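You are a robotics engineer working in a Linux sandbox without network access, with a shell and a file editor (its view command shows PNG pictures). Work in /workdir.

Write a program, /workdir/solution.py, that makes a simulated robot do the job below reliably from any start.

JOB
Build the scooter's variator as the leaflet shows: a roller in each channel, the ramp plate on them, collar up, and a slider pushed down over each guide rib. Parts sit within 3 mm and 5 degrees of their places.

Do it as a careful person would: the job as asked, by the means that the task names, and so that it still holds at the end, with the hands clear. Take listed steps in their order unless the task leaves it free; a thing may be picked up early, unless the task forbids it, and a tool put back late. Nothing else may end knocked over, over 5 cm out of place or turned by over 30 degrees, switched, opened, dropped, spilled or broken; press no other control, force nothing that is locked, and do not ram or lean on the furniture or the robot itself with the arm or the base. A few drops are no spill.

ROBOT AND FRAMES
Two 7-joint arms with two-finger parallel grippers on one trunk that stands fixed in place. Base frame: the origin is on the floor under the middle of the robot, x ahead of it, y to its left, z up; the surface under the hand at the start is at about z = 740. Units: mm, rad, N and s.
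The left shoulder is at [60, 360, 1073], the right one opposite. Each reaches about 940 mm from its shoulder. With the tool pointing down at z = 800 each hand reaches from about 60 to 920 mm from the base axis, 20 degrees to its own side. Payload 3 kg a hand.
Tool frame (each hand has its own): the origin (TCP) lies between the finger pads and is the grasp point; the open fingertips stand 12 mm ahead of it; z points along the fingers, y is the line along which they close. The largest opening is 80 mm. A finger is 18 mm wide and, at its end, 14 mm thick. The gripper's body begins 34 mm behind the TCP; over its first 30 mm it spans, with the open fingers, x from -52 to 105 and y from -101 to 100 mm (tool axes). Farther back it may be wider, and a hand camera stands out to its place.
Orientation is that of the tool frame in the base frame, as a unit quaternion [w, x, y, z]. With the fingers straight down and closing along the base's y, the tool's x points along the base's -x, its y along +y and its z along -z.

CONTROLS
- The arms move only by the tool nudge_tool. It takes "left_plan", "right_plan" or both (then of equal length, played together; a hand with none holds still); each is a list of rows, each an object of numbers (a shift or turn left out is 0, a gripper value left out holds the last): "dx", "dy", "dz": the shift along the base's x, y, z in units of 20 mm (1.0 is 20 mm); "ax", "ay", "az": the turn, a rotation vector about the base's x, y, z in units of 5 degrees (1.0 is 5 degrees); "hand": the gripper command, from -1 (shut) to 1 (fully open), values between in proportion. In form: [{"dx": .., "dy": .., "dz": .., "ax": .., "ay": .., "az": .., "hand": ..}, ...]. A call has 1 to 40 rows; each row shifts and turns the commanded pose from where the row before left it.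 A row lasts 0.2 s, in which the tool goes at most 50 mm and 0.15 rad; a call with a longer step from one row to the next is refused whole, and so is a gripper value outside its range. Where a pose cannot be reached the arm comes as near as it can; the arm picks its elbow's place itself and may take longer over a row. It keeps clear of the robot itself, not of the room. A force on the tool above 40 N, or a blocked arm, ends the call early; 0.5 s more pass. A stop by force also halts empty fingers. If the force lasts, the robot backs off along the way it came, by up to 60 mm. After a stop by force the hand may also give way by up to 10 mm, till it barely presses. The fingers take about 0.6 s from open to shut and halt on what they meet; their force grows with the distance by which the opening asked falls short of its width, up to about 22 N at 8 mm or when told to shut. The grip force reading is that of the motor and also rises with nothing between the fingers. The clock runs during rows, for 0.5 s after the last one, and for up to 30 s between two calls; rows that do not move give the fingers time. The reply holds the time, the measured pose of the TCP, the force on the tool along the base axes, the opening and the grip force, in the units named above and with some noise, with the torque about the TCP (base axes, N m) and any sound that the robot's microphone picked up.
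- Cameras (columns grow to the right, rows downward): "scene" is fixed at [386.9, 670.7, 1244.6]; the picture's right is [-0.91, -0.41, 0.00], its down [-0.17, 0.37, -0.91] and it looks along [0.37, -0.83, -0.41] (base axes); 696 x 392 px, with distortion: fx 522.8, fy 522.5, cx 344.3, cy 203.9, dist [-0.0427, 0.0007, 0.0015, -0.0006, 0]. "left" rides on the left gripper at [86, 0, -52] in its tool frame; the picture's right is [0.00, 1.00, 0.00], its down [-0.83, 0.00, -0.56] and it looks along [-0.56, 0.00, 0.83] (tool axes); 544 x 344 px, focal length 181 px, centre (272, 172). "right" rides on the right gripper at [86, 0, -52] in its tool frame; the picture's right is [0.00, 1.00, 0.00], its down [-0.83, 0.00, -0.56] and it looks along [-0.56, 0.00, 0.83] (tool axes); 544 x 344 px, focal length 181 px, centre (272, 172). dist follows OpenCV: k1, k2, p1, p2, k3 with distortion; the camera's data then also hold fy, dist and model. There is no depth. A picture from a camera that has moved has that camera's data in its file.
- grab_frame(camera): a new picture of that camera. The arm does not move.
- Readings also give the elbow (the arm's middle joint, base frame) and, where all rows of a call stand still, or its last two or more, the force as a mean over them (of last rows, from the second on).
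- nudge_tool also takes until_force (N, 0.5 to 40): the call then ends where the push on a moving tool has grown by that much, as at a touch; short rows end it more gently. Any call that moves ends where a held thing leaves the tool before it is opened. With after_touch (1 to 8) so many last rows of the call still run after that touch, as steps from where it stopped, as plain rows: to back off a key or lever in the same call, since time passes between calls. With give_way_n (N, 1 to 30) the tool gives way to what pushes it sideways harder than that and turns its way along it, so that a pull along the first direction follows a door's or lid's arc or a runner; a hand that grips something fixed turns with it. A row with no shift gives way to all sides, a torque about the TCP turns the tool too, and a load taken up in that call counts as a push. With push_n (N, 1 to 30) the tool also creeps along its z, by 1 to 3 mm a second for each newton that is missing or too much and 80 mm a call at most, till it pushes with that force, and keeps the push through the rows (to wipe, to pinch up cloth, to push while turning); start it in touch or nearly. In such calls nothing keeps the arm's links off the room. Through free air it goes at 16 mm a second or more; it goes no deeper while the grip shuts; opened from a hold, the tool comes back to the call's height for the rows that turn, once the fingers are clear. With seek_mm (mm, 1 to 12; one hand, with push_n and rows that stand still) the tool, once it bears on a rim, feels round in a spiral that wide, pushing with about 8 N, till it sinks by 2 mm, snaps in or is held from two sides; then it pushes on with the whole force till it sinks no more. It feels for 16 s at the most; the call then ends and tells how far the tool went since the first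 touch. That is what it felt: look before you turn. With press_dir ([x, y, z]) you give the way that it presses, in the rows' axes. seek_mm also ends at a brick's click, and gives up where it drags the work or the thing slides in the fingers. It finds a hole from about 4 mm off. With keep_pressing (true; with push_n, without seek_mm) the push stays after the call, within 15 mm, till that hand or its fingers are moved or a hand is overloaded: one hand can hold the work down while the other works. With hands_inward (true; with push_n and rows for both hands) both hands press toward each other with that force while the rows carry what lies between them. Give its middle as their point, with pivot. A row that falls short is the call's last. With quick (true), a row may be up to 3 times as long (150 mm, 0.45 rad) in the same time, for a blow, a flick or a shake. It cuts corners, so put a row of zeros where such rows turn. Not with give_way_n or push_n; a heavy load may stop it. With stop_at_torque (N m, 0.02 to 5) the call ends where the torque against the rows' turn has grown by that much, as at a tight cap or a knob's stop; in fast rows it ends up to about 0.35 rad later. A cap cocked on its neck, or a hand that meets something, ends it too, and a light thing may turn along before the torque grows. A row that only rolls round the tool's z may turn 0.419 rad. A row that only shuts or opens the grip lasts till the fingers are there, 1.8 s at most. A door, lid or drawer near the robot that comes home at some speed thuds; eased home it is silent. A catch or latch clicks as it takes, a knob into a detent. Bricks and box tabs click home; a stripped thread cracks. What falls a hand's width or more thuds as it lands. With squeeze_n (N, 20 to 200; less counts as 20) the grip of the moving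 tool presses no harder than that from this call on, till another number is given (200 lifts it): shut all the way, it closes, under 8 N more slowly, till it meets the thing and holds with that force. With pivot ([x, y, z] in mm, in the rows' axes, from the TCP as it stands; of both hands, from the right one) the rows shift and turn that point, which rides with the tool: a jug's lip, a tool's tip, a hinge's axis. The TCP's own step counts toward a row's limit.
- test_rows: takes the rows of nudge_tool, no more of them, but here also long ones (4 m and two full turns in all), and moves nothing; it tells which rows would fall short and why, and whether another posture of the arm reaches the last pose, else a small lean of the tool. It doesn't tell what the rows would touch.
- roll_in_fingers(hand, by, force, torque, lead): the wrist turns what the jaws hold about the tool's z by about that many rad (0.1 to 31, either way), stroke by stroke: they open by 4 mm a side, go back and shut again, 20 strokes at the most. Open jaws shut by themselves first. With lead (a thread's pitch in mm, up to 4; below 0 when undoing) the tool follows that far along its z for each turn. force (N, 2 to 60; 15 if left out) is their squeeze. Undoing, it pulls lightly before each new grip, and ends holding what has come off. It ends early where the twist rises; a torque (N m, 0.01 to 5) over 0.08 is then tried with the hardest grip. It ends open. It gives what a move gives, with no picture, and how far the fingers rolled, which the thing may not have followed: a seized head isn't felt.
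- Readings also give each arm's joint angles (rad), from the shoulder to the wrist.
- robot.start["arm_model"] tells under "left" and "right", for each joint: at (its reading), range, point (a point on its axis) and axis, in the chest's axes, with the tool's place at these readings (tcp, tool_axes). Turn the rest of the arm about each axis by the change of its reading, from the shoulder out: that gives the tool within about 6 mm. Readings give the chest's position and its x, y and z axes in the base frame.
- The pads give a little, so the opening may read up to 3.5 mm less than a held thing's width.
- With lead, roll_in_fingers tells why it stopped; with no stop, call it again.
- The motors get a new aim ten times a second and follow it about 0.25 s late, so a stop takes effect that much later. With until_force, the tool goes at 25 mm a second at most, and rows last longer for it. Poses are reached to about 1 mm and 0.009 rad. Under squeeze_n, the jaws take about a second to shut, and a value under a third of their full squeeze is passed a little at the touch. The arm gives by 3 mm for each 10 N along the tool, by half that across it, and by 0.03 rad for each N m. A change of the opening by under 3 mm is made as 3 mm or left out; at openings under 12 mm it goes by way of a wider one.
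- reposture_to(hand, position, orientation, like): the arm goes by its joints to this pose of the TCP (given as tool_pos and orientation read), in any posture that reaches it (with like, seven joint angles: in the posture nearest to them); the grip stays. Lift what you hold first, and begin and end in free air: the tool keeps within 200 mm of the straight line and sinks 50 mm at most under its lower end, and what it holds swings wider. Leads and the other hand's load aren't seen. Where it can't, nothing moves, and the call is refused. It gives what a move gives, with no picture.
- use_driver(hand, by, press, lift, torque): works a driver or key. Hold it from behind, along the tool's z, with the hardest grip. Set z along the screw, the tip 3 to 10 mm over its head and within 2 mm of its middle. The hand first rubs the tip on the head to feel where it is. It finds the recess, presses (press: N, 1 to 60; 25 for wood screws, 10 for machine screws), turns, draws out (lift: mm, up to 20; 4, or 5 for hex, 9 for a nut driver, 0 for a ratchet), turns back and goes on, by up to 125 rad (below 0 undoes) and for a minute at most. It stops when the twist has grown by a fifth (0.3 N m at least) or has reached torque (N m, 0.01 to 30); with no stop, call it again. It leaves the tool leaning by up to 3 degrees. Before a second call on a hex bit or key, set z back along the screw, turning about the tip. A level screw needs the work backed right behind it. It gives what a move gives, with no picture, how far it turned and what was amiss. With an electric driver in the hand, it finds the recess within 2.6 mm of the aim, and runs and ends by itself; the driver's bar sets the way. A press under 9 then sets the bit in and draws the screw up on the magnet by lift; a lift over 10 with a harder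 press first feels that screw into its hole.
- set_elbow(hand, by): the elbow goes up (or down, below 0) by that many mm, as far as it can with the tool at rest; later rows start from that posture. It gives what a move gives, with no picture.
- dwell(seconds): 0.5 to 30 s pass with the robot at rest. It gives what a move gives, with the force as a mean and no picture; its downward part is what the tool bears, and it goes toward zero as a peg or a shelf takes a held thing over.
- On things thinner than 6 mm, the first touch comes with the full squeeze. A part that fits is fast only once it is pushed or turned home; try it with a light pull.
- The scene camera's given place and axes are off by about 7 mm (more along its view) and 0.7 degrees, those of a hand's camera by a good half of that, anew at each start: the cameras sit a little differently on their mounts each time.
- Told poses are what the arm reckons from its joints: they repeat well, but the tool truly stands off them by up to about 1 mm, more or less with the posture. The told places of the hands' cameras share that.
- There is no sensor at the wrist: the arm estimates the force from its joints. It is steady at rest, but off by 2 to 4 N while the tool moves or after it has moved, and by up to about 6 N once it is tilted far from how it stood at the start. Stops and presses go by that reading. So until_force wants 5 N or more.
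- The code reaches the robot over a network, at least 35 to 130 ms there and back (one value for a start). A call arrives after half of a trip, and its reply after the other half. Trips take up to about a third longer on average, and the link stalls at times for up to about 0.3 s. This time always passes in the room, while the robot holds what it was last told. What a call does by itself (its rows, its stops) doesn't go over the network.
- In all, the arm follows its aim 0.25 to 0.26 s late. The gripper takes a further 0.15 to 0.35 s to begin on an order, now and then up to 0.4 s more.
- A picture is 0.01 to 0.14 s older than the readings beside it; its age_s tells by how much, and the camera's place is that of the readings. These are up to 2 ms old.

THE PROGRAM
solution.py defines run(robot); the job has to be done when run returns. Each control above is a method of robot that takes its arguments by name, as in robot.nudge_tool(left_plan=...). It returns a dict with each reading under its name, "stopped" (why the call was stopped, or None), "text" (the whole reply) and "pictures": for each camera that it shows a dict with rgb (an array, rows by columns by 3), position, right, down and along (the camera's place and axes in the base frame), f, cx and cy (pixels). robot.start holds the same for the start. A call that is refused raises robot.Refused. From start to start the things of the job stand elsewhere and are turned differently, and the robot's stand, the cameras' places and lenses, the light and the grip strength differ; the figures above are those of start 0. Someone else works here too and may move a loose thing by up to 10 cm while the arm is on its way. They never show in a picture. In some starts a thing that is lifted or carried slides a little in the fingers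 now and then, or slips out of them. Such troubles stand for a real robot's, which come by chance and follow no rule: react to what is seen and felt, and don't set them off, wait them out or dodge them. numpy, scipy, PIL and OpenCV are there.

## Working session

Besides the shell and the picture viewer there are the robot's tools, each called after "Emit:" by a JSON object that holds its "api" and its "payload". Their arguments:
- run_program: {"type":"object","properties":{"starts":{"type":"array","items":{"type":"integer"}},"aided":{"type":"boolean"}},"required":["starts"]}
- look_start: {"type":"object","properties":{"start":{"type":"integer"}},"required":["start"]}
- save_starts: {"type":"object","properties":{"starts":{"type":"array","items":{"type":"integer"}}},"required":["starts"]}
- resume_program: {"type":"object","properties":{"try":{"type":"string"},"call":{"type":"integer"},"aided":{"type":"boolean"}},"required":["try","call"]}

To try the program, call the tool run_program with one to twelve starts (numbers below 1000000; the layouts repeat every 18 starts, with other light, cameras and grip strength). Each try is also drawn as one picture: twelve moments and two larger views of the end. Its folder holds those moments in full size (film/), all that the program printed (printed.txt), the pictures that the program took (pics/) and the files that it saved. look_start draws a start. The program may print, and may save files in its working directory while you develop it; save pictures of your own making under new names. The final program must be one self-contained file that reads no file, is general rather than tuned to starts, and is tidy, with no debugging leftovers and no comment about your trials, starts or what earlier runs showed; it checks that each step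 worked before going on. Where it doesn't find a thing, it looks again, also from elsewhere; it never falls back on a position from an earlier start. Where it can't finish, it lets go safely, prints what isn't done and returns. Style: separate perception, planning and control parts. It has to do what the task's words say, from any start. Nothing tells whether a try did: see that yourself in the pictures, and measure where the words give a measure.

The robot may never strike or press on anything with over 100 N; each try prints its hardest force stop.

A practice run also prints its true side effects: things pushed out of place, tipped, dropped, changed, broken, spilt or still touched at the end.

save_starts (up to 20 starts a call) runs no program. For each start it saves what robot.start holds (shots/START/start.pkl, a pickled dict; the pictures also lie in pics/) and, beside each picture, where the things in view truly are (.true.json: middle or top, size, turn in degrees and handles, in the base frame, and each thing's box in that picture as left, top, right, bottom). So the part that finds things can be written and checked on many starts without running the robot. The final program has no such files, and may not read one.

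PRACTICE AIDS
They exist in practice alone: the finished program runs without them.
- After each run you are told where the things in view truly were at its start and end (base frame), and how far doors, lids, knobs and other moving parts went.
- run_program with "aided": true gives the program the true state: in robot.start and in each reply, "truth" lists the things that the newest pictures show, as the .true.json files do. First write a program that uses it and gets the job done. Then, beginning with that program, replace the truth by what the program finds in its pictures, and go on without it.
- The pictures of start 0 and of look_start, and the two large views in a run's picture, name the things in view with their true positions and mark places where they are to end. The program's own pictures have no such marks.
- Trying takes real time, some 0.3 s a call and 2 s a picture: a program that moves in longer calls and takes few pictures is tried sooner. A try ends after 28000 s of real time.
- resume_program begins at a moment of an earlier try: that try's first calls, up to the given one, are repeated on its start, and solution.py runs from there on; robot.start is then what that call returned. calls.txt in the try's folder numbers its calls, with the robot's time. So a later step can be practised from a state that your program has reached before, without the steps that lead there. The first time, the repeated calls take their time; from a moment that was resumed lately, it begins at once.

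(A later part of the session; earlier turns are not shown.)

```bash
cd /workdir; cat src/00_head* src/10_shapes* src/20_vision*
```

```text
"""Builds a scooter's variator: six rollers, the ramp plate and three guide sliders.

The file has five parts: the shapes of things, perception, planning, control, and the job.
Lengths are in mm and angles in degrees; a pose is a 4 x 4 matrix in the robot's base frame.
"""
import contextlib
import functools
import itertools
from dataclasses import dataclass

import cv2
import numpy as np
from scipy.optimize import linear_sum_assignment
from scipy.spatial import ConvexHull
from scipy.spatial.transform import Rotation

SIDES = ("left", "right")
UP = np.array([0.0, 0.0, 1.0])


class Setback(Exception):
    """A step did not work; the job takes stock and tries again."""


def turn(axis, degrees):
    """The pose that turns about "x", "y" or "z"."""
    out = np.eye(4)
    out[:3, :3] = Rotation.from_euler(axis, degrees, degrees=True).as_matrix()
    return out


def shift(x=0.0, y=0.0, z=0.0):
    out = np.eye(4)
    out[:3, 3] = x, y, z
    return out


def inverse(pose):
    out = np.zeros_like(pose)
    out[..., :3, :3] = np.swapaxes(pose[..., :3, :3], -1, -2)
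    out[..., :3, 3] = -np.einsum("...ji,...j->...i", pose[..., :3, :3], pose[..., :3, 3])
    out[..., 3, 3] = 1
    return out


def apply(pose, points):
    return np.asarray(points, float) @ pose[:3, :3].T + pose[:3, 3]


def moved_to(pose, position):
    out = pose.copy()
    out[:3, 3] = position
    return out


def twisted(pose, rotation_vector):
    """The pose turned about its own origin by a rotation vector (rad, base axes)."""
    out = pose.copy()
    out[:3, :3] = Rotation.from_rotvec(rotation_vector).as_matrix() @ pose[:3, :3]
    return out


def rotation_between(start, end):
    return Rotation.from_matrix(end[:3, :3] @ start[:3, :3].T).as_rotvec()


def unit(vectors):
    return vectors / (np.linalg.norm(vectors, axis=-1, keepdims=True) + 1e-12)


def angle_between(a, b):
    return np.degrees(np.arccos(np.clip(unit(a) @ unit(b), -1, 1)))


def yaw_of(pose):
    return np.degrees(np.arctan2(pose[1, 0], pose[0, 0]))


def wrapped(angle, period=360.0):
    return (angle + period / 2) % period - period / 2


def apart(a, b):
    """The level distance between two points."""
    return float(np.hypot(a[0] - b[0], a[1] - b[1]))


# --------------------------------------------------------------------------------------
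# Shapes
# --------------------------------------------------------------------------------------

def ring_points(radius, z, count=24, start=0.0, end=360.0):
    angles = np.radians(np.linspace(start, end, count, endpoint=end - start < 360))
    return np.stack([radius * np.cos(angles), radius * np.sin(angles), np.full(count, z)], 1)


def box_corners(xs, ys, zs):
    return np.array(list(itertools.product(xs, ys, zs)), float)


def ball_around(points):
    middle = (points.min(0) + points.max(0)) / 2
    return np.append(middle, np.sqrt(np.sum((points - middle) ** 2, 1).max()))


class Shape:
    """A thing's edges, as sample points with directions, and its bulk, as convex solids."""

    def __init__(self, spacing):
        self.spacing = spacing
        self.points, self.directions, self.lengths = np.zeros((0, 3)), np.zeros((0, 3)), np.zeros(0)
        self.corners, self.planes, self.balls = [], [], np.zeros((0, 4))

    def _add(self, points, directions, length):
        self.points = np.vstack([self.points, points])
        self.directions = np.vstack([self.directions, directions])
        self.lengths = np.append(self.lengths, np.full(len(points), length / len(points)))

    def add_lines(self, *corners, at=np.eye(4)):
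        corners = apply(at, corners)
        for a, b in zip(corners, corners[1:]):
            length = np.linalg.norm(b - a)
            count = max(1, round(length / self.spacing))
            self._add(a + np.outer((np.arange(count) + 0.7) / (count + 0.4), b - a),
                      np.tile(unit(b - a), (count, 1)), length)

    def add_arc(self, radius, z, start=0.0, end=360.0, at=np.eye(4)):
        length = radius * np.radians(end - start)
        points = ring_points(radius, z, max(3, round(length / self.spacing)), start, end)
        self._add(apply(at, points), unit(np.cross(UP, points)) @ at[:3, :3].T, length)

    def add_solid(self, corners, at=np.eye(4)):
        corners = apply(at, corners)
        self.corners.append(corners)
        self.planes.append(np.unique(np.round(ConvexHull(corners).equations, 5), axis=0))
        self.balls = np.vstack([self.balls, ball_around(corners)])

    def add_cylinder(self, radius, bottom, top, at=np.eye(4)):
        self.add_solid(np.vstack([ring_points(radius, bottom), ring_points(radius, top)]), at)

    def edges(self, eye):
        return self.points, self.directions, self.lengths

    def blocks(self, points, eye, skin=0.25):
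        """Which lines of sight, from the eye to these points, pass through the bulk."""
        blocked = np.zeros(len(points), bool)
        ball = ball_around(points)
        sight, offsets = eye - ball[:3], self.balls[:, :3] - ball[:3]
        offsets = offsets - np.outer(np.clip(offsets @ sight / (sight @ sight), 0, 1), sight)
        for planes in itertools.compress(self.planes, np.hypot.reduce(offsets, 1) < self.balls[:, 3] + ball[3] + 1):
            depth = points @ planes[:, :3].T + planes[:, 3] + skin
            slope = (eye - points) @ planes[:, :3].T + 1e-9
            crossing = -depth / slope
            blocked |= np.where(slope < 0, crossing, 0).max(1) < np.where(slope > 0, crossing, 1).min(1)
        return blocked


class RollerShape(Shape):
    """A cylinder along y, whose outline depends on where it is seen from."""

    def __init__(self):
        super().__init__(1.8)
        lying = turn("x", 90)
        for s in (-1, 1):
            self.add_arc(ROLLER_RADIUS - 0.2, s * (ROLLER_LENGTH / 2 - 0.3), at=lying)
            self.add_arc(ROLLER_CORE, s * (ROLLER_LENGTH / 2 - 0.1), at=lying)
        self.add_cylinder(ROLLER_RADIUS - 0.2, 0.2 - ROLLER_LENGTH / 2, ROLLER_LENGTH / 2 - 0.2, lying)

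    def edges(self, eye):
        flank = np.arctan2(eye[2], eye[0]) + np.array([-1, 1]) * np.arccos(
            min(1.0, ROLLER_RADIUS / (np.hypot(eye[0], eye[2]) + 1e-6)))
        points = [(ROLLER_RADIUS * np.cos(a), y, ROLLER_RADIUS * np.sin(a))
                  for a in flank for y in np.linspace(-5.4, 5.4, 7)]
        return (np.vstack([self.points, points]), np.vstack([self.directions, [(0, 1, 0)] * 14]),
                np.append(self.lengths, [2.0] * 14))


# The pulley's origin is on its axis, level with the board; its ribs are at 0, 120 and 240 degrees.
CHANNEL_FLOOR, CHANNEL_TOP, CHANNEL_HALF_WIDTH = 34.7, 43.55, 7.7
HUB_TOP, RIM_TOP, POST_TOP, RIB_TOP = 49.4, 55.0, 66.0, 67.0
PULLEY_RADIUS, RIM_INSIDE, RIM_OUTSIDE, PEDESTAL_RADIUS = 54.2, 46.1, 50.05, 37.0
EAVES_HEIGHT, EAVES_SLOPE = 32.8, 0.25      # the pulley's underside is a cone, which overhangs its pedestal
ROLLER_RADIUS, ROLLER_LENGTH, ROLLER_CORE = 9.0, 14.0, 6.6
PLATE_RADIUS, PLATE_THICKNESS, COLLAR_RADIUS, COLLAR_BORE, COLLAR_TOP = 45.1, 3.0, 14.05, 7.5, 14.6
BOARD_SIZE, BOARD_THICKNESS = (540.0, 300.0), 14.0
CRADLE_HEIGHT, PLATE_STAND_HEIGHT = 14.0, 10.0
PLATE_SEAT = CHANNEL_FLOOR + 2 * ROLLER_RADIUS
ROLLER_SEATS = [turn("z", a) @ shift(26.4, 0, CHANNEL_FLOOR + ROLLER_RADIUS) for a in range(30, 360, 60)]
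SLIDER_SEATS = [turn("z", a) @ shift(38.3, 0, PLATE_SEAT + PLATE_THICKNESS) for a in (0, 120, 240)]


def pulley_shape(covered):
    """Once the plate covers the pulley, its bright edge outdoes the rim's inner one and serves in its stead."""
    shape = Shape(3.0)
    for radius, z in ((RIM_OUTSIDE, RIM_TOP), (PULLEY_RADIUS, EAVES_HEIGHT), (16.9, HUB_TOP), (12.75, HUB_TOP),
                      (5.0, POST_TOP), (7.0, POST_TOP - 2.1)):
        shape.add_arc(radius, z)
    if covered:
        for radius in (COLLAR_RADIUS, COLLAR_BORE):
            shape.add_arc(radius, PLATE_SEAT + COLLAR_TOP)
        for angle in (0, 120, 240):
            shape.add_arc(PLATE_RADIUS, PLATE_SEAT + PLATE_THICKNESS, angle + 17, angle + 103)
        for corners in PLATE.corners:
            shape.add_solid(corners, shift(z=PLATE_SEAT))
    else:
        shape.add_arc(RIM_INSIDE, RIM_TOP)
    shape.add_solid(np.vstack([ring_points(RIM_OUTSIDE, CHANNEL_FLOOR), ring_points(PULLEY_RADIUS, EAVES_HEIGHT),
                               ring_points(15, EAVES_HEIGHT - EAVES_SLOPE * (PULLEY_RADIUS - 15))]))
    shape.add_cylinder(16.9, 24, HUB_TOP)
    for corners in PEDESTAL.corners:
        shape.add_solid(corners)
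    shape.add_solid(np.vstack([ring_points(7, 40), ring_points(7, POST_TOP - 2.1), ring_points(5, POST_TOP)]))
    for start in range(0, 360, 15):
        shape.add_solid(np.vstack([ring_points(r, z, 2, start - 1, start + 16)
                                   for r in (RIM_INSIDE + 0.3, RIM_OUTSIDE) for z in (33, RIM_TOP)]))
    for angle in range(30, 360, 60):
        at, half = turn("z", angle), CHANNEL_HALF_WIDTH
        for y in (-half, half):
            shape.add_lines((17, y, CHANNEL_TOP), (38, y, CHANNEL_TOP), at=at)
            shape.add_lines((17, y, CHANNEL_FLOOR), (30.15, y, CHANNEL_FLOOR), (45.5, y, 47.6), at=at)
        shape.add_lines((30.15, -half, CHANNEL_FLOOR), (30.15, half, CHANNEL_FLOOR), at=at)
        shape.add_arc(RIM_INSIDE, 48.0, angle - 7, angle + 7)
        shape.add_arc(RIM_INSIDE, CHANNEL_TOP, angle + 13, angle + 47)
        shape.add_solid(box_corners((30.15, 46), (-half, half), [CHANNEL_FLOOR]).tolist()
                        + [(46, -half, 48), (46, half, 48)], at)
        shape.add_solid([(x, y, z) for x, y in ((2 * half, 0), (45.7, -17.5), (45.7, 17.5))
                         for z in (33, CHANNEL_TOP)], turn("z", angle + 30))
    for angle in (0, 120, 240):
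        at = turn("z", angle)
        for s in (-1, 1):
            shape.add_lines((39.1, 2.05 * s, CHANNEL_TOP), (39.1, 2.05 * s, 61.5), (39.1, 0.68 * s, RIB_TOP),
                            (47.1, 0.68 * s, RIB_TOP), (47.1, 2.05 * s, 61.5), (47.1, 2.05 * s, RIM_TOP), at=at)
        shape.add_solid(np.vstack([box_corners((39.1, 47.1), (-2.05, 2.05), (40, 61.5)),
                                   box_corners((39.1, 47.1), (-0.68, 0.68), [RIB_TOP])]), at)
    return shape


def pedestal_shape():
    shape = Shape(3.0)
    shape.add_cylinder(PEDESTAL_RADIUS, 0, 8)
    shape.add_cylinder(15, 8, 24)
    return shape


def plate_shape():
    """The origin is in the middle of the underside; the notches are at 0, 120 and 240 degrees."""
    shape, top = Shape(2.0), PLATE_THICKNESS
    for radius, z in ((COLLAR_RADIUS, COLLAR_TOP), (COLLAR_BORE, COLLAR_TOP), (COLLAR_RADIUS, 4.4)):
        shape.add_arc(radius, z)
    shape.add_cylinder(COLLAR_RADIUS, 0, COLLAR_TOP)
    for angle in (0, 120, 240):
        at = turn("z", angle)
        shape.add_arc(PLATE_RADIUS, top, angle + 11, angle + 109)
        shape.add_lines((44.4, -6.65, top), (33.45, -6.65, top), (33.45, 6.65, top), (44.4, 6.65, top), at=at)
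        shape.add_solid(box_corners((0, 33.45), (-7.5, 7.5), (0, top)), at)
        shape.add_solid(np.vstack([np.vstack([ring_points(PLATE_RADIUS, z, 12, 8.5, 111.5), (3.84, 6.65, z)])
                                   for z in (0, top)]), at)
    return shape


def slider_shape():
    """The origin is in the middle; the wide head is up and the slot opens toward x."""
    def outline(back, half, z):
        return [(back, -half, z), (6, -half, z), (6, -2.5, z), (0.2, -2.5, z),
                (0.2, 2.5, z), (6, 2.5, z), (6, half, z), (back, half, z), (back, -half, z)]

    shape = Shape(1.5)
    top, neck = outline(-6, 8.45, 8.5), outline(-6, 8.45, -0.1)
    foot, ankle, sole = outline(-4, 6, -0.1), outline(-4, 6, -6.1), outline(-2.5, 4.3, -8.5)
    shape.add_lines(*top)
    shape.add_lines(*sole)
    shape.add_lines(neck[6], neck[7], neck[0], neck[1])
    for i in (1, 6):
        shape.add_lines(neck[i], foot[i])
    for i in (0, 1, 6, 7):
        shape.add_lines(top[i], neck[i])
        shape.add_lines(foot[i], ankle[i], sole[i])
    for i in (2, 3, 4, 5):
        shape.add_lines(top[i], sole[i])
    for i, s in ((3, -1), (4, 1)):
        shape.add_lines(top[i], (0.2, 8.45 * s, 8.5), (0.2, 8.45 * s, -0.1))
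    shape.add_solid(box_corners((-6, 0.2), (-8.45, 8.45), (-0.1, 8.5)))
    shape.add_solid(np.vstack([box_corners((-4, 0.2), (-6, 6), (-6.1, 8)),
                               box_corners((-2.5, 0.2), (-4.3, 4.3), [-8.5])]))
    for s in (-1, 1):
        shape.add_solid(box_corners((-6, 6), (2.5 * s, 8.45 * s), (-0.1, 8.5)))
        shape.add_solid(np.vstack([box_corners((-4, 6), (2.5 * s, 6 * s), (-6.1, 8)),
                                   box_corners((-2.5, 6), (2.5 * s, 4.3 * s), [-8.5])]))
    return shape


def board_shape():
    """The origin is in the middle of the top face, which carries three pegs."""
    shape, (x, y) = Shape(10.0), np.array(BOARD_SIZE) / 2
    shape.add_lines((-x, -y, 0), (x, -y, 0), (x, y, 0), (-x, y, 0), (-x, -y, 0))
    shape.add_solid(box_corners((-x, x), (-y, y), (-BOARD_THICKNESS, 0)))
    for at in (shift(105, -61.2) @ turn("z", 90), shift(164, -65), shift(211, -65)):
        shape.add_solid(box_corners((-4.2, 4.2), (-2, 2), (0, 9)), at)
    return shape


def cradle_shape():
    """The block that a roller rests on, in the frame of that roller."""
    shape = Shape(2.0)
    shape.add_solid(box_corners((-9.8, 9.8), (-6, 6), (-CRADLE_HEIGHT, -6)))
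    return shape


FINGER_LINES = (((8.3, 0.5, 9.5), (8.3, 13.5, 9.71)), ((8.5, 14.45, 9.0), (8.7, 14.53, -5.5)),
                ((8.5, 9.6, 9.0), (8.7, 9.44, -5.4)), ((-8.7, 0.4, -5.65), (-8.7, 8.5, -6.08)),
                ((8.9, 15.51, -6.12), (10.4, 25.48, -23.32), (10.4, 25.23, -33.7)),
                ((-8.7, 7.83, -6.2), (-10.2, 16.57, -21.14), (-10.4, 11.7, -24.4), (-10.4, 11.7, -28.5)),
                ((8.9, 8.05, -6.43), (10.4, 17.46, -23.07)),
                ((10.4, 16.5, -23.35), (10.4, 11.6, -23.3), (10.4, 11.43, -33.7)))


def finger_shape(gap):
    """Both fingers, in the tool frame."""
    shape = Shape(2.0)
    for s in (-1, 1):
        at = shift(y=s * gap / 2) @ np.diag([1.0, s, 1, 1])
        for line in FINGER_LINES:
            shape.add_lines(*line, at=at)
        shape.add_solid(np.vstack([box_corners((-8.8, 8.8), (0, 14.6), (-6, 9.5)),
                                   box_corners((-6, 6), (0, 14.6), [12])]), at)
        shape.add_solid(np.vstack([box_corners((-9, 9), (8, 15.5), [-6]),
                                   box_corners((-10.5, 10.5), (11.5, 25.5), (-23, -40))]), at)
    return shape


BOARD, CRADLE, PEDESTAL = board_shape(), cradle_shape(), pedestal_shape()
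PLATE, ROLLER, SLIDER = plate_shape(), RollerShape(), slider_shape()
PULLEY, COVERED_PULLEY = pulley_shape(covered=False), pulley_shape(covered=True)

# The ways a part can rest on a level surface: its turn, and the height of its origin.
SLIDER_RESTS = [shift(z=8.5), shift(z=6) @ turn("y", -90), shift(z=6) @ turn("y", 90),
                shift(z=8.5) @ turn("x", 90), shift(z=8.5) @ turn("x", -90), shift(z=8.5) @ turn("x", 180)]
ROLLER_RESTS = [shift(z=ROLLER_RADIUS), shift(z=ROLLER_LENGTH / 2) @ turn("x", 90)]


# --------------------------------------------------------------------------------------
# Perception: cameras and the fitting of shapes to pictures
# --------------------------------------------------------------------------------------

NOMINAL_MOUNT = shift(86.4, 0, -52.4) @ turn("y", -34.27) @ turn("z", 90)
HAND_ROW, GAMMA = 326, 2.2
FIXED = 1e-3


class View:
    """A picture of a hand camera, with the tool's pose and the opening at that moment."""

    def __init__(self, picture, tool, gap, mount, side=None):
        self.side, self.rgb = side, np.asarray(picture["rgb"])
        self.smooth = cv2.GaussianBlur(self.rgb.astype(np.float32), (0, 0), 0.6)
        self.light = cv2.GaussianBlur((self.rgb.astype(np.float32) / 100) ** GAMMA, (0, 0), 0.6)
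        self.focal, self.centre = picture["f"], np.array([picture["cx"], picture["cy"]])
        self.tool, self.gap, self.mount = tool, gap, mount
        self.fingers = finger_shape(gap)

    @property
    def camera(self):
        return self.tool @ self.mount

    @property
    def eye(self):
        return self.camera[:3, 3]

    def project(self, points):
        local = apply(inverse(self.camera), points)
        return self.centre + self.focal * local[..., :2] / np.maximum(local[..., 2:], 1e-3)

    def rays(self, pixels):
        flat = (np.asarray(pixels, float) - self.centre) / self.focal
        return np.concatenate([flat, np.ones_like(flat[..., :1])], -1) @ self.camera[:3, :3].T

    def on_level(self, pixels, z):
        """Where the rays through these pixels meet the height z."""
        rays = self.rays(pixels)
        return self.eye + rays * (z - self.eye[2]) / np.minimum(rays[..., 2:], -1e-6)

    def inside(self, pixels, border=3):
        return ((pixels[..., 0] > border) & (pixels[..., 0] < self.rgb.shape[1] - border)
                & (pixels[..., 1] > border) & (pixels[..., 1] < HAND_ROW))

    def hidden(self, points, blockers):
        """Which points lie outside the picture, or behind the fingers or a (shape, pose) of blockers."""
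        out = ~self.inside(self.project(points))
        for shape, pose in [(self.fingers, self.tool), *blockers]:
            back = inverse(pose)
            out |= shape.blocks(apply(back, points), apply(back, self.eye), skin=-0.6)
        return out

    def cover(self, things, grow=0):
        """The pixels that these (shape, pose) pairs fill."""
        mask = np.zeros(self.rgb.shape[:2], np.uint8)
        for shape, pose in things:
            for corners in shape.corners:
                corners = apply(pose, corners)
                if ((corners - self.eye) @ self.camera[:3, 2]).min() > 5:
                    outline = cv2.convexHull(np.int32((self.project(corners) - 0.5) * 16))
                    cv2.fillConvexPoly(mask, outline, 1, shift=4)
        return cv2.dilate(mask, np.ones((2 * grow + 1,) * 2, np.uint8)) > 0

    def clear(self, things=(), grow=2):
        """The pixels that show neither the hand nor these things."""
        mask = ~self.cover([(self.fingers, self.tool), *things], grow)
        mask[HAND_ROW:] = False
        return mask


def sample(image, pixels, interpolation=cv2.INTER_LINEAR):
    pixels = np.clip(pixels - 0.5, -9999, 9999).astype(np.float32)
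    return cv2.remap(image, pixels[..., 0], pixels[..., 1], interpolation)


def seen_edges(view, shape, pose, blockers=()):
    """The shape's visible edge points: places, pixels, normals in the picture, lengths in pixels."""
    eye = apply(inverse(pose), view.eye)
    points, directions, lengths = shape.edges(eye)
    places = apply(pose, points)
    if blockers is None:
        keep = view.inside(view.project(places))
    else:
        keep = ~shape.blocks(points, eye) & ~view.hidden(places, blockers)
    places, directions = places[keep], directions[keep] @ pose[:3, :3].T
    pixels = view.project(places)
    along = (view.project(places + 0.05 * directions) - pixels) / 0.05
    return places, pixels, unit(along[:, ::-1] * [-1, 1]), lengths[keep] * np.linalg.norm(along, axis=1)


def edge_profiles(view, pixels, normals, span):
    """Along each normal, in quarter pixels: the step in light, which blur does not shift, and its contrast."""
    steps = np.arange(-span - 0.75, span + 0.76, 0.25)
    line = pixels[:, None] + steps[:, None] * normals[:, None]
    across = normals[:, None, ::-1] * [-1, 1]
    light = sum(sample(view.light, line + k * across, cv2.INTER_CUBIC) for k in (-0.8, 0, 0.8)) / 3
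    rise = np.linalg.norm(light[:, 4:] - light[:, :-4], axis=2) / np.sqrt(3)
    return steps[2:-2], rise, 100 / GAMMA * rise / (np.abs(light[:, 2:-2]).mean(2) + 0.02) ** 0.7


def nearest_edges(view, pixels, normals, span):
    """How far along each normal the likeliest edge lies, and how much to trust it (0 to 1)."""
    steps, rise, contrast = edge_profiles(view, pixels, normals, span)
    peaks = (rise[:, 1:-1] >= rise[:, 2:]) & (rise[:, 1:-1] > rise[:, :-2])
    merit = peaks * np.sqrt(contrast[:, 1:-1]) * np.exp(-0.5 * (steps[1:-1] / (0.6 * span)) ** 2)
    best, rows = merit.argmax(1) + 1, np.arange(len(pixels))
    before, peak, after = (rise[rows, best + k] for k in (-1, 0, 1))
    fine = np.clip(0.125 * (before - after) / (before - 2 * peak + after - 1e-9), -0.25, 0.25)
    return steps[best] + fine, (merit.max(1) > 0) * np.clip((contrast[rows, best] - 2.5) / 9.0, 0, 1)


@dataclass
class Fit:
    pose: np.ndarray
    support: float      # the share of the visible edges that the pictures bear out
    length: float       # the length of those edges in pixels

    @property
    def merit(self):
        """Edges that are borne out count for a pose, and missing ones against it."""
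        return self.length * (1 - 0.35 / max(self.support, 1e-3))


def fit_shape(shape, guess, views, freedom, spans=(4, 3, 2, 1.5, 1.5), blockers=(), frame=np.eye(4),
              start=None):
    """Moves a shape till its edges lie on those in the pictures.

    freedom tells how far it may well be from the guess: three shifts along, and three turns about,
    the axes of frame. With blockers None, nothing counts as hidden.
    """
    pose = guess if start is None else start
    axes = frame[:3, :3]
    stiffness = 1 / np.r_[freedom[:3], np.radians(freedom[3:])] ** 2
    support = length = 0.0
    for span in spans:
        slopes, misses, trusts, lengths = [], [], [], []
        for view in views:
            places, pixels, normals, sizes = seen_edges(view, shape, pose, blockers)
            if not len(places):
                continue
            miss, trust = nearest_edges(view, pixels, normals, span)
            camera = view.camera[:3, :3]
            local = np.c_[view.focal * normals, -np.sum(normals * (pixels - view.centre), 1)]
            slope = (local / ((places - view.eye) @ camera[:, 2:])) @ camera.T
            slopes.append(np.c_[slope @ axes, np.cross(places - pose[:3, 3], slope) @ axes])
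            misses.append(miss)
            trusts.append(trust)
            lengths.append(sizes)
        if not slopes:
            return Fit(pose, 0.0, 0.0)
        slope, miss, trust, sizes = map(np.concatenate, (slopes, misses, trusts, lengths))
        strayed = np.r_[(pose[:3, 3] - guess[:3, 3]) @ axes, rotation_between(guess, pose) @ axes]
        step = np.zeros(6)
        for _ in range(6):
            weight = trust * np.minimum(sizes / 3, 1) / 0.5 ** 2
            weight = weight / (1 + ((miss - slope @ step) / (0.25 * span)) ** 2)
            step = np.linalg.solve(slope.T @ (slope * weight[:, None]) + np.diag(stiffness),
                                   slope.T @ (weight * miss) - stiffness * strayed)
        pose = shift(*(axes @ step[:3])) @ twisted(pose, axes @ step[3:])
        length = float(np.sum(sizes * trust * np.exp(-0.5 * ((miss - slope @ step) / 0.6) ** 2)))
        support = length / sizes.sum()
    return Fit(pose, support, length)


def search_shape(shape, guesses, views, reach, freedom, blockers=(), finalists=10):
    """The best fit among many guesses, each of which may be off by the reach across the level."""
    steps = np.linspace(-reach, reach, 2 * int(reach / 0.8) + 1)
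    offsets = box_corners(steps, steps, [0])
    scores = np.zeros((len(guesses), len(offsets)))
    for view in views:
        across, down = (cv2.Sobel(view.smooth, -1, *order, scale=1 / 8) for order in ((1, 0), (0, 1)))
        tensor = np.dstack([(a * b).mean(-1) for a, b in ((across, across), (across, down), (down, down))])
        tensor = cv2.GaussianBlur(tensor, (0, 0), 1.0)
        for score, guess in zip(scores, guesses):
            places, pixels, normals, sizes = seen_edges(view, shape, guess, blockers)
            if len(places):
                slides = view.project(guess[:3, 3] + offsets) - view.project(guess[:3, 3])
                xx, xy, yy = np.moveaxis(sample(tensor, pixels + slides[:, None]), -1, 0)
                (c, s) = normals.T
                lead = (xx - yy) * (c * c - s * s) + 4 * xy * c * s
                score += (np.clip(np.sqrt(np.maximum(lead, 0)) / 6, 0, 1) - 0.35) @ sizes
    fits = [fit_shape(shape, shift(*offsets[scores[i].argmax()]) @ guesses[i], views, freedom, (3, 2, 1.5, 1.5), blockers)
            for i in np.argsort(-scores.max(1))[:finalists]]
    return sorted(fits, key=lambda fit: -fit.merit)


def calibrate_mount(views):
    """The camera's true pose in the tool frame, from how the fingers appear at one opening."""
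    picture = dict(rgb=np.mean([v.rgb ** GAMMA for v in views], 0) ** (1 / GAMMA), f=views[0].focal,
                   cx=views[0].centre[0], cy=views[0].centre[1])
    view = View(picture, np.eye(4), np.mean([v.gap for v in views]), NOMINAL_MOUNT)
    fingers = Shape(2.0)
    fingers.points = apply(inverse(NOMINAL_MOUNT), view.fingers.points)
    fingers.directions = view.fingers.directions @ NOMINAL_MOUNT[:3, :3]
    fingers.lengths = view.fingers.lengths
    fits = [fit_shape(fingers, NOMINAL_MOUNT, [view], (3, 3, 5, 0.5, 0.5, 0.8), (9, 6, 4, 3), None,
                      NOMINAL_MOUNT, NOMINAL_MOUNT @ shift(*offset))
            for offset in itertools.product((-6, -2, 2, 6), (-6, -2, 2, 6), (-10, -5, 0, 5, 10))]
    best = fit_shape(fingers, NOMINAL_MOUNT, [view], (3, 3, 5, 0.5, 0.5, 0.8), (3, 2, 1.5, 1.5), None,
                     NOMINAL_MOUNT, max(fits, key=lambda fit: fit.support).pose)
    return NOMINAL_MOUNT @ inverse(best.pose) @ NOMINAL_MOUNT, best.support
```

```bash
cd /workdir; cat src/30_finding* src/40_scene*
```

```text
# --------------------------------------------------------------------------------------
# Perception: finding things by colour in several pictures at once
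# --------------------------------------------------------------------------------------

BENCH_HEIGHT = 740.0
WOOD_TONE = np.array([0.19, -0.36, 0.0])


def tones(view, board=None):
    """Per pixel the logarithms of red over green, blue over green and brightness, less the board's."""
    logs = np.log(view.smooth + 4)
    image = np.dstack([logs[..., 0] - logs[..., 1], logs[..., 2] - logs[..., 1], logs.mean(-1)])
    if board is not None:
        grid = box_corners(*(np.linspace(-0.48, 0.48, 25) * size for size in BOARD_SIZE), [0])
        pixels = view.project(apply(board, grid))
        found = image[tuple(pixels[view.inside(pixels)].astype(int).T[::-1])]
        found = found[np.linalg.norm((found - WOOD_TONE)[:, :2], axis=1) < 0.2]
        if len(found) > 10:
            return (image - np.median(found, 0)).astype(np.float32)
    return (image - WOOD_TONE - [0, 0, np.median(image[..., 2])]).astype(np.float32)


def ramp(values, zero, one):
    return np.clip((values - zero) / (one - zero), 0, 1)


def near_tone(image, red, blue, spread):
    return ramp(np.hypot(image[..., 0] - red, image[..., 1] - blue), 1.5 * spread, spread)


def is_wood(image):
    return near_tone(image, 0, 0, 0.12)


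def is_bench(image):
    return near_tone(image, -0.36, 0.13, 0.08)


def is_grey(image):
    return near_tone(image, -0.14, 0.29, 0.09)


def is_white(image):
    return is_grey(image) * ramp(image[..., 2], -0.1, 0.1)


def is_slate(image):
    return is_grey(image) * ramp(image[..., 2], -0.1, -0.3)


def is_gold(image):
    return ramp(image[..., 1], -0.2, -0.35) * ramp(image[..., 0], -0.35, -0.2)


def is_brass(image):
    """From close by, the plate's highlights are white."""
    return np.maximum(is_gold(image), ramp(image[..., 2], 0.15, 0.3))


def is_dark(image):
    return (1 - is_gold(image)) * ramp(image[..., 2], 0.15, -0.05)


def is_green(image):
    return ramp(image[..., 0], -0.48, -0.63) * ramp(image[..., 1], 0.2, 0.1)


def is_green_or_gold(image):
    """A roller is green around a brass core, which is most of what shows when it stands on end."""
    return np.maximum(is_green(image), is_gold(image))


def stands_out(view, shape, pose):
    """Whether the pixels that this thing would fill differ from those around it, as they do even in deep shade."""
    image, inside = tones(view), view.cover([(shape, pose)]) & view.clear()
    around = view.cover([(shape, pose)], 7) & view.clear([(shape, pose)])
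    return not (inside.any() and around.any()) or np.linalg.norm(
        np.median(image[inside], 0) - np.median(image[around], 0)) > 0.3


def disc(radius):
    return cv2.getStructuringElement(cv2.MORPH_ELLIPSE, (2 * int(radius) + 1,) * 2)


class Overview:
    """Several views laid over each other on a level grid, where each votes on what is there."""

    CELL = 1.5

    def __init__(self, views, board, centre, half_size):
        self.views, self.images = views, [tones(view, board) for view in views]
        axes = [np.arange(c - half, c + half, self.CELL) for c, half in zip(centre, half_size)]
        self.places = np.stack(np.meshgrid(*axes, indexing="ij"), -1)

    def vote(self, judge, height, things=()):
        """The mean verdict on the points at this height, of the views that show them past these things."""
        points = np.dstack([self.places, np.full(self.places.shape[:2], height)])
        total, weights = 0.0, 1e-3
        for view, image in zip(self.views, self.images):
            pixels = view.project(points)
            shown = sample(view.clear(things).astype(np.float32), pixels) * view.inside(pixels)
            weight = shown * (200 / np.linalg.norm(points - view.eye, axis=-1)) ** 2
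            total, weights = total + weight * judge(sample(image, pixels)), weights + weight
        return (total / weights).astype(np.float32)

    def peaks(self, votes, size, least):
        """The places, best first, where a patch of that size gets at least that mean vote."""
        kernel = disc(size / 2 / self.CELL).astype(np.float32)
        merit = cv2.filter2D(votes, -1, kernel / kernel.sum())
        merit = cv2.GaussianBlur(merit, (0, 0), size / 8 / self.CELL)
        found = []
        while merit.max() >= least and len(found) < 20:
            best = np.unravel_index(merit.argmax(), merit.shape)
            found.append((self.places[best], float(merit[best])))
            merit[np.linalg.norm(self.places - self.places[best], axis=-1) < size + 4] = 0
        return found

    def patches(self, mask):
        """The places in each connected part of the mask, the largest first."""
        count, labels = cv2.connectedComponents(mask.astype(np.uint8))
        sizes = np.bincount(labels.ravel())
        return [self.places[labels == i] for i in 1 + np.argsort(-sizes[1:])[:40]]


# --------------------------------------------------------------------------------------
# Perception: the work place and the parts in it
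# --------------------------------------------------------------------------------------

SHAPES = {"roller": ROLLER, "plate": PLATE, "slider": SLIDER}
SEATS = {"roller": ROLLER_SEATS, "plate": [shift(z=PLATE_SEAT)], "slider": SLIDER_SEATS}
RESTS = {"roller": ROLLER_RESTS + [shift(z=CRADLE_HEIGHT)], "slider": SLIDER_RESTS}
YAWS = {"roller": range(0, 180, 15), "plate": range(0, 120, 8), "slider": range(0, 360, 10)}
TUMBLES = {"roller": [turn("x", angle) for angle in (0, 25, 50, 90)], "slider": SLIDER_RESTS}
# How a small part shows from afar: its colour, the height and size of the patch, and the vote that it gets at least.
LOOKS = {"roller": (is_green_or_gold, 12, 12, 0.3), "slider": (is_slate, 9, 14, 0.2)}
# Points on top of a seated roller and plate, and points all over the plate's face.
ROLLER_MARKS, PLATE_MARKS = box_corners((-3, 0, 3), (-4, 0, 4), [8.6]), ring_points(25, PLATE_THICKNESS)
FACE_MARKS = np.vstack([ring_points(radius, PLATE_THICKNESS + 0.7, int(2 * radius), angle + notch, angle + 120 - notch)
                        for radius in np.arange(15.5, 43) for angle in (0, 120, 240)
                        for notch in [np.degrees(np.arcsin(7.5 / radius)) * (radius > 32.7)]])
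SEAT_PLAY = {"roller": (0.5, 0.5, 0.3, 2, FIXED, 2), "plate": (1, 1, 2, 3, 3, 3), "slider": (1, 1, 1.5, 3, 3, 3)}
# How far from its seat, in mm and degrees, a seated part may seem to be, and what share of its edges may be missing.
SEAT_LIMITS = {"roller": (2.5, 10, 0.64), "plate": (2.5, 4, 0.48), "slider": (3.2, 7, 0.64)}
LEAST_SUPPORT, GOOD_SUPPORT, LEAST_PRESENCE = 0.3, 0.55, 0.4
LEAFLET_WIDTH, LEAFLET_DEPTH, LEAFLET_HEIGHT = 420.0, 180.0, 270.0


def block(corners, at=np.eye(4)):
    """A thing of which only the bulk matters."""
    shape = Shape(10.0)
    shape.add_solid(corners)
    return shape, at


def find_board(views):
    """The board's pose; its y points away from the robot."""
    level = BENCH_HEIGHT + BOARD_THICKNESS
    overview = Overview(views, None, (780, 0), (330, 560))
    wood = cv2.morphologyEx(np.uint8(overview.vote(is_wood, level) > 0.5), cv2.MORPH_OPEN, disc(4))
    for patch in overview.patches(wood)[:3]:
        centre, size, angle = cv2.minAreaRect(np.float32(patch))
        if np.abs(np.sort(size) - sorted(BOARD_SIZE)).max() < 40:
            yaw = wrapped(angle + 90 * (size[0] > size[1]), 180) - 90
            fit = fit_shape(BOARD, shift(*centre, level) @ turn("z", yaw), views,
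                            (6, 6, 3, FIXED, FIXED, 2), (7, 5, 3, 2, 2))
            if fit.support > LEAST_SUPPORT:
                return fit.pose
    raise Setback("the board is not in sight")


def find_bench(overview, board):
    """The bench, and walls that keep the hand from whatever stands beside it."""
    top = overview.vote(lambda layer: is_bench(layer) + is_wood(layer), board[2, 3] - BOARD_THICKNESS) > 0.5
    places = overview.patches(cv2.morphologyEx(np.uint8(top), cv2.MORPH_OPEN, disc(8)))[0]
    x, y, _ = apply(inverse(board), np.c_[places, np.zeros(len(places))]).T
    front, left, right = y.min() - 4, x.min() - 4, x.max() + 4
    return [block(box_corners((left, right), (front, 800), (-60, -BOARD_THICKNESS)), board),
            *(block(box_corners(xs, (front + 150, 800), (-60, 300)), board)
              for xs in ((left - 400, left - 100), (right + 100, right + 400)))]


def find_leaflet(overview, board):
    """The leaflet's stand, as a ramp that rises from its lower edge."""
    level = board[2, 3] - BOARD_THICKNESS
    behind = (overview.places - board[:2, 3]) @ board[:2, 1] > BOARD_SIZE[1] / 2
    white = (overview.vote(is_white, level, [(BOARD, board)]) > 0.6) & behind
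    patches = [patch for patch in overview.patches(cv2.morphologyEx(np.uint8(white), cv2.MORPH_OPEN, disc(2)))
               if len(patch) > 300]
    if not patches:
        return []
    hull = cv2.approxPolyDP(cv2.convexHull(np.float32(np.vstack(patches))), 3, True)[:, 0]
    start, end = max(zip(hull, np.roll(hull, -1, 0)), key=lambda edge: edge[0][1] - edge[1][1])
    length = apart(start, end)
    half = max(length, 2 * LEAFLET_WIDTH - length) / 2 + 10
    at = shift(*(start + end) / 2, level) @ turn("z", np.degrees(np.arctan2(*(end - start)[::-1])))
    return [block(np.vstack([box_corners((-half, half), (-4, 300), [0]),
                             box_corners((-half, half), (LEAFLET_DEPTH - 4, 300), [LEAFLET_HEIGHT])]), at)]


def find_pulley(overview, board):
    for place, _ in overview.peaks(overview.vote(is_grey, board[2, 3] + 45), 2 * RIM_OUTSIDE, 0.3):
        if on_board(board, place, 0):
            guesses = [shift(*place, board[2, 3]) @ turn("z", yaw) for yaw in range(0, 120, 8)]
            fit = search_shape(PULLEY, guesses, overview.views, 8, (3, 3, 2, FIXED, FIXED, 5), finalists=5)[0]
            if fit.support > LEAST_SUPPORT:
                return fit.pose
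    raise Setback("the pulley is not in sight")


def on_board(board, places, margin):
    """Whether these places lie on the board, widened by the margin."""
    local = (np.asarray(places)[..., :2] - board[:2, 3]) @ board[:2, :2]
    return np.all(np.abs(local) < np.array(BOARD_SIZE) / 2 + margin, -1)


def clearest_views(views, place, things, count=3):
    """The nearest views that show what is at this place past these things."""
    around = place + ring_points(6, 0, 8)
    return sorted(views, key=lambda view: np.linalg.norm(view.eye - place)
                  + 1000 * view.hidden(around, things).mean())[:count]


def locate(kind, place, views, board, things):
    """The best fit of a part that rests, in any of its ways, on the board or the bench near that place."""
    floors = [board[2, 3]] * bool(on_board(board, place, 8))
    floors += [board[2, 3] - BOARD_THICKNESS] * (not on_board(board, place, -2))
    blockers = [(shape, pose) for shape, pose in things if apart(pose[:3, 3], place) < 150] + [(BOARD, board)]
    guesses = [shift(*place[:2], floor) @ turn("z", yaw) @ rest
               for floor in floors for rest in RESTS[kind] for yaw in YAWS[kind]]
    views = clearest_views(views, np.append(place[:2], floors[0] + 16), blockers)
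    return search_shape(SHAPES[kind], guesses, views, 6, (2, 2, 0.5, FIXED, FIXED, 6), blockers,
                        finalists=16 if kind == "slider" else 8)[0]


def golden_disc(place, views, board, things):
    """The pose, near that place, of a disc of the plate's size that is gold inside its rim and not gold outside."""
    verdicts = []
    for view in views:
        image = tones(view, board)
        doubtful = ~view.clear(things) | (image[..., 2] > 0.25)
        verdicts.append(cv2.GaussianBlur(np.maximum(is_gold(image), np.float32(0.5 * doubtful)), (0, 0), 1.5))
    rims = np.vstack([ring_points(PLATE_RADIUS + margin, PLATE_THICKNESS / 2, 30) for margin in (-3, 3)])
    best = np.array([[*place[:2], board[2, 3] + 30, 0, 0, 0]])
    for spread in np.geomspace(1, 0.02, 12):
        tried = np.random.normal(best[np.random.randint(len(best), size=3000)], spread * np.array([20, 20, 25, 0.5, 0.5, 0]))
        points = rims @ Rotation.from_rotvec(-tried[:, 3:]).as_matrix() + tried[:, None, :3]
        votes = sum(np.where(view.inside(pixels := view.project(points)), sample(verdict, pixels), 0.5)
                    for view, verdict in zip(views, verdicts))
        best = tried[np.argsort(votes @ np.repeat([-1, 1], 30))[:40]]
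    return twisted(shift(*best[0, :3]), best[0, 3:])


def locate_plate(place, views, board, things, more_guesses=()):
    """The best fit of the plate, at any height and tilt near that place."""
    rough = golden_disc(place, views, board, things)
    views = clearest_views(views, rough[:3, 3] + 16 * UP, things)
    fit = search_shape(PLATE, [*(rough @ turn("z", yaw) for yaw in YAWS["plate"]), *more_guesses], views, 2.4,
                       (3, 3, 3, 4, 4, 6), things, finalists=6)[0]
    if angle_between(fit.pose[:3, 2], UP) < 2:
        level = shift(*fit.pose[:3, 3]) @ turn("z", yaw_of(fit.pose))
        return fit_shape(PLATE, level, views, (2, 2, 2, FIXED, FIXED, 3), (3, 2, 1.5, 1.5), things)
    return fit


def locate_fallen(kind, place, views, terrain, things, more_guesses=()):
    """The best fit of a part that has fallen onto other things near that place, and lies there any way up."""
    guesses = np.array([shift(*(place[:2] + offset[:2])) @ turn("z", yaw) @ tumble for tumble in TUMBLES[kind]
                        for yaw in range(0, 360, 15)
                        for offset in box_corners((-3, 0, 3), (-3, 0, 3), [0])])
    guesses[:, 2, 3] -= terrain.room_under(guesses, skin_points(np.vstack(SHAPES[kind].corners), 2), 0)
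    blockers = [(shape, pose) for shape, pose in things if apart(pose[:3, 3], place) < 100]
    return search_shape(SHAPES[kind], [*guesses, *more_guesses], views, 1.6, (2, 2, 2, 10, 10, 10), blockers, 24)[0]


@dataclass(eq=False)
class Part:
    kind: str
    pose: np.ndarray
    exact: bool = False     # whether it has been seen from close by where it now lies

    @property
    def middle(self):
        return apply(self.pose, (0, 0, COLLAR_TOP / 2 if self.kind == "plate" else 0))


class Scene:
    """What is where: the furniture, the pulley with what is seated in it, and the loose parts."""

    def __init__(self, views):
        self.board = find_board(views)
        overview = Overview(views, self.board, self.board[:2, 3], (300, 560))
        self.pulley = find_pulley(overview, self.board)
        self.board[2, 3] = (self.board[2, 3] + self.pulley[2, 3]) / 2
        room = find_bench(overview, self.board) + find_leaflet(overview, self.board)
        heights = Terrain(room).height(overview.places, 8)
        in_reach = np.min([np.linalg.norm(overview.places - at[:2], axis=-1) for at in SHOULDERS.values()], 0) < 930
        self.open_places = in_reach * (heights < self.board[2, 3]) * cv2.erode(np.uint8(heights > 0), disc(16))
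        self.ground = Terrain(room + [(BOARD, self.board)])
        self.stands, self.loose, self.seated = [], [], {}

    def free_seats(self, kind):
        return [number for number in range(len(SEATS[kind])) if (kind, number) not in self.seated]

    def parts(self, kind):
        return [part for part in self.loose if part.kind == kind]

    def in_pulley(self, part):
        return apart(part.middle, self.pulley[:3, 3]) < RIM_OUTSIDE and part.middle[2] > self.pulley[2, 3] + CHANNEL_FLOOR

    def missing(self, kind):
        return max(0, len(self.free_seats(kind)) - len(self.parts(kind)))

    def is_vacant(self, pose, but=None):
        return all(np.linalg.norm((pose - part.pose)[:3, 3]) > 10 for part in self.loose if part is not but)

    def assembly(self):
        return [(PULLEY, self.pulley)] + [(SHAPES[kind], self.pulley @ pose) for (kind, _), pose in self.seated.items()]

    def things(self, without=None):
        return self.assembly() + self.stands + [(SHAPES[part.kind], part.pose)
                                                for part in self.loose if part is not without]

    def terrain(self, without=None):
        return Terrain(self.things(without), self.ground)

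    def free_cradles(self):
        return [pose for shape, pose in self.stands if shape is CRADLE
                and all(apart(pose[:3, 3], part.pose[:3, 3]) > 20 for part in self.loose)]

    def note_stand(self, part):
        """A roller or the plate that lies above the board shows where its stand is."""
        place, height = part.pose[:3, 3], part.pose[2, 3] - self.board[2, 3]
        if part.kind == "roller" and abs(height - CRADLE_HEIGHT) < 2:
            stand = CRADLE, part.pose
        elif part.kind == "plate" and abs(height - PLATE_STAND_HEIGHT) < 3 and angle_between(part.pose[:3, 2], UP) < 2:
            stand = block(np.vstack([ring_points(26, 0), ring_points(26, -PLATE_STAND_HEIGHT)]), part.pose)
        else:
            return
        self.stands = [other for other in self.stands if apart(other[1][:3, 3], place) > 15] + [stand]

    def find_loose(self, views):
        """Finds anew the parts on the board and the bench; a known one that does not show wants a closer look."""
        overview = Overview(views, self.board, self.board[:2, 3], (300, 560))
        level, known, self.loose = self.board[2, 3], [part for part in self.loose if not self.in_pulley(part)], []
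        if self.missing("plate"):
            votes = np.maximum(*(overview.vote(is_gold, level + height) for height in (13, RIM_TOP)))
            fits = [locate_plate(place, views, self.board, self.assembly())
                    for place, _ in overview.peaks(votes * self.open_places, 80, 0.25)[:3]]
            self.adopt("plate", [(fit.support, fit.pose) for fit in fits if fit.support > LEAST_SUPPORT], known)
        beside = self.open_places * (np.linalg.norm(overview.places - self.pulley[:2, 3], axis=-1) > PEDESTAL_RADIUS + 3)
        for kind, (judge, height, size, least) in LOOKS.items():
            if not self.missing(kind):
                continue
            screens = self.assembly() + [(SHAPES[part.kind], part.pose) for part in self.loose]
            votes = np.maximum(overview.vote(judge, level + height, screens) * on_board(self.board, overview.places, 6),
                               overview.vote(judge, level + height - BOARD_THICKNESS, screens + [(BOARD, self.board)]))
            fits = [(vote, locate(kind, place, views, self.board, screens))
                    for place, vote in overview.peaks(votes * beside, size, least)[:self.missing(kind) + 3]]
            self.adopt(kind, [(vote * fit.support, fit.pose) for vote, fit in fits], known)
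        self.loose += [Part(part.kind, part.pose) for part in known
                       if self.is_vacant(part.pose) and (part.kind != "plate" or self.missing("plate"))]

    def adopt(self, kind, sightings, known):
        """Takes the likeliest of these (likelihood, pose) pairs for the parts that are missing."""
        for likelihood, pose in sorted(sightings, key=lambda sighting: -sighting[0]):
            if self.missing(kind) and self.is_vacant(pose):
                same = [part for part in known if part.kind == kind and apart(part.pose[:3, 3], pose[:3, 3]) < 4]
                self.loose.append(same[0] if same else Part(kind, pose))
                if likelihood > LEAST_SUPPORT:
                    self.note_stand(self.loose[-1])

    def find_fallen(self, kind, views):
        """Finds parts that lie in the pulley but not in a seat: rollers before the plate is in, sliders after."""
        if (kind == "slider") != (("plate", 0) in self.seated):
            return
        judge, size = is_green_or_gold if kind == "roller" else is_dark, LOOKS[kind][2]
        overview = Overview(views, self.board, self.pulley[:2, 3], (50 + size,) * 2)
        votes = overview.vote(judge, self.pulley[2, 3] + SEATS[kind][0][2, 3] + 8,
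                              [thing for thing in self.assembly() if thing[0] is SHAPES[kind]])
        votes *= np.linalg.norm(overview.places - self.pulley[:2, 3], axis=-1) < RIM_INSIDE - 2
        fits = []
        for place, _ in overview.peaks(votes, size, 0.55)[:self.missing(kind) + 3]:
            unseated = [shift(z=z) @ self.pulley @ SEATS[kind][number] for number in self.free_seats(kind)
                        for z in range(3, 16, 2) if apart((self.pulley @ SEATS[kind][number])[:3, 3], place) < 12]
            fits.append(locate_fallen(kind, place, views, self.terrain(), self.things(), unseated))
        for fit in sorted(fits, key=lambda fit: -fit.merit):
            borne_out = (fit.support > 1.4 * LEAST_SUPPORT if kind == "roller" else
                         fit.support > LEAST_SUPPORT and self.presence(kind, fit.pose, views, self.things()) > LEAST_PRESENCE)
            if borne_out and self.missing(kind) and all(
                    np.linalg.norm((fit.pose - pose)[:3, 3]) > 10 for _, pose in self.things()):
                self.loose.append(Part(kind, fit.pose, exact=True))

    def shown_closely(self, part, views):
        around = part.middle + ring_points(10, 0, 8)
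        return all(np.linalg.norm(view.eye - part.pose[:3, 3]) < 135 and not view.hidden(around, self.things(part)).any()
                   for view in views)

    def refine(self, part, views):
        """Fits a part anew in close views, and tells whether it is still there."""
        kind, others = part.kind, self.things(part)
        if kind == "plate":
            fit = locate_plate(part.pose[:3, 3], views, self.board, others, [part.pose])
        else:
            fit = locate(kind, part.pose[:3, 3], views, self.board, others)
            if fit.support < GOOD_SUPPORT:
                tilted = locate_fallen(kind, fit.pose[:3, 3], views, self.terrain(part), others)
                fit = tilted if tilted.support > fit.support + 0.12 else fit
        there = self.is_vacant(fit.pose, part) and self.bears_out(kind, fit, views)
        if there:
            part.pose, part.exact = fit.pose, True
            self.note_stand(part)
        return there

    def bears_out(self, kind, fit, views):
        """Whether close views show a part where this fit puts it, by its edges or else by its colour."""
        if kind == "roller":
            marks = fit.pose[:3, 3] + box_corners(*[(-5, -2.5, 0, 2.5, 5)] * 3)
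            return fit.support > GOOD_SUPPORT or self.colour_share(is_green, marks, views, []) > 0.15
        return fit.support > LEAST_SUPPORT or all(stands_out(view, SHAPES[kind], fit.pose) for view in views)

    def confirm(self, part, view):
        """Fits a part anew in a last view before it is taken, and tells whether it can still be there."""
        shape, others = SHAPES[part.kind], self.things(part)
        if seen_edges(view, shape, part.pose, others)[3].sum() < 0.6 * seen_edges(view, shape, part.pose)[3].sum() + 1:
            return True
        fit = fit_shape(shape, part.pose, [view], (3, 3, 0.3, FIXED, FIXED, 4), (5, 4, 3, 2, 1.5, 1.5), others)
        if fit.support > LEAST_SUPPORT:
            part.pose = fit.pose
        return fit.support > LEAST_SUPPORT or stands_out(view, shape, part.pose)

    def refit_pulley(self, views, covered, load=()):
        """Fits the pulley anew, since it can turn on its post, and tells whether that worked."""
        last = moved_to(self.pulley, np.append(self.pulley[:2, 3], self.board[2, 3]))
        blockers = [thing for thing in self.things()[1:] if not (covered and thing[0] is PLATE)] + list(load)

        def best_fit(starts, rise, spans):
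            return max((fit_shape(COVERED_PULLEY if covered else PULLEY, last, views, (3, 3, rise, FIXED, FIXED, 15),
                                  spans, blockers, start=start) for start in starts), key=lambda fit: fit.support)

        fit = best_fit([shift(x, y) @ last for x, y in itertools.product(range(-4, 5, 2), repeat=2)], FIXED, (4, 3, 2))
        fit = best_fit([fit.pose @ turn("z", angle) for angle in range(-30, 31, 3)], 0.7, (3, 2, 1.5))
        fit = best_fit([fit.pose], 0.7, (2, 1.5, 1.5))
        if fit.support > LEAST_SUPPORT:
            self.pulley = fit.pose
        return fit.support > LEAST_SUPPORT

    def colour_share(self, judge, marks, views, blockers):
        """How much of a colour the views show at these points."""
        votes = [judge(sample(tones(view, self.board), view.project(marks)[None]))[0, ~view.hidden(marks, blockers)]
                 for view in views]
        return np.concatenate(votes).sum() / max(sum(map(len, votes)), len(marks) / 2)

    def presence(self, kind, pose, views, others):
        """How well the colours bear out a part at this pose in the pulley, from 0 to 1.

        An empty notch is as dark as a slider, so a slider is told by the plate that it hides.
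        """
        if kind != "slider":
            judge, marks = (is_green, ROLLER_MARKS) if kind == "roller" else (is_brass, PLATE_MARKS)
            return self.colour_share(judge, apply(pose, marks), views, others)
        face, back = apply(self.pulley @ SEATS["plate"][0], FACE_MARKS), inverse(pose)
        hidden = [face[SLIDER.blocks(apply(back, face), apply(back, view.eye), skin=1.0)] for view in views]
        return max((self.colour_share(is_dark, marks, [view], others)
                    for marks, view in zip(hidden, views) if len(marks) > 6), default=0.0)

    def fit_in_seat(self, kind, number, views):
        """The fit of a part in this seat, and its presence there."""
        seat = self.pulley @ SEATS[kind][number]
        others = [(PULLEY, self.pulley)] + [(SHAPES[key[0]], self.pulley @ pose) for key, pose in self.seated.items()
                                            if key != (kind, number)]
        return (fit_shape(SHAPES[kind], seat, views, SEAT_PLAY[kind], blockers=others, frame=seat),
                self.presence(kind, seat, views, others))

    def check_seat(self, kind, number, views):
        """Notes and tells whether a part sits well in this seat."""
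        fit, presence = self.fit_in_seat(kind, number, views)
        seat = self.pulley @ SEATS[kind][number]
        flaws = (np.linalg.norm((fit.pose - seat)[:3, 3]), np.degrees(np.linalg.norm(rotation_between(seat, fit.pose))),
                 1 - fit.support)
        if presence > LEAST_PRESENCE and np.less(flaws, SEAT_LIMITS[kind]).all():
            self.seated[kind, number] = SEATS[kind][number]
        else:
            self.seated.pop((kind, number), None)
        return (kind, number) in self.seated

    def proves_seated(self, part, views):
        """Whether a plate that was taken for loose sits well in the pulley after all."""
        return (part.kind == "plate" and self.in_pulley(part) and self.refit_pulley(views, covered=True)
                and self.check_seat("plate", 0, views))

    def check_seats(self, views):
        """Checks the seats that matter: a slider holds the plate in place, and the plate hides the rollers under it."""
        lid = self.pulley @ SEATS["plate"][0]
        self.refit_pulley(views, self.presence("plate", lid, views, [(PULLEY, self.pulley)]) > LEAST_PRESENCE)
        if any(kind == "slider" for kind, _ in self.seated) or self.check_seat("plate", 0, views):
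            for number in range(len(SLIDER_SEATS)):
                self.check_seat("slider", number, views)
            return
        for number, seat in enumerate(ROLLER_SEATS):
            if self.colour_share(is_brass, apply(self.pulley @ seat, ROLLER_MARKS), views, [(PULLEY, self.pulley)]) < 0.2:
                self.check_seat("roller", number, views)
```

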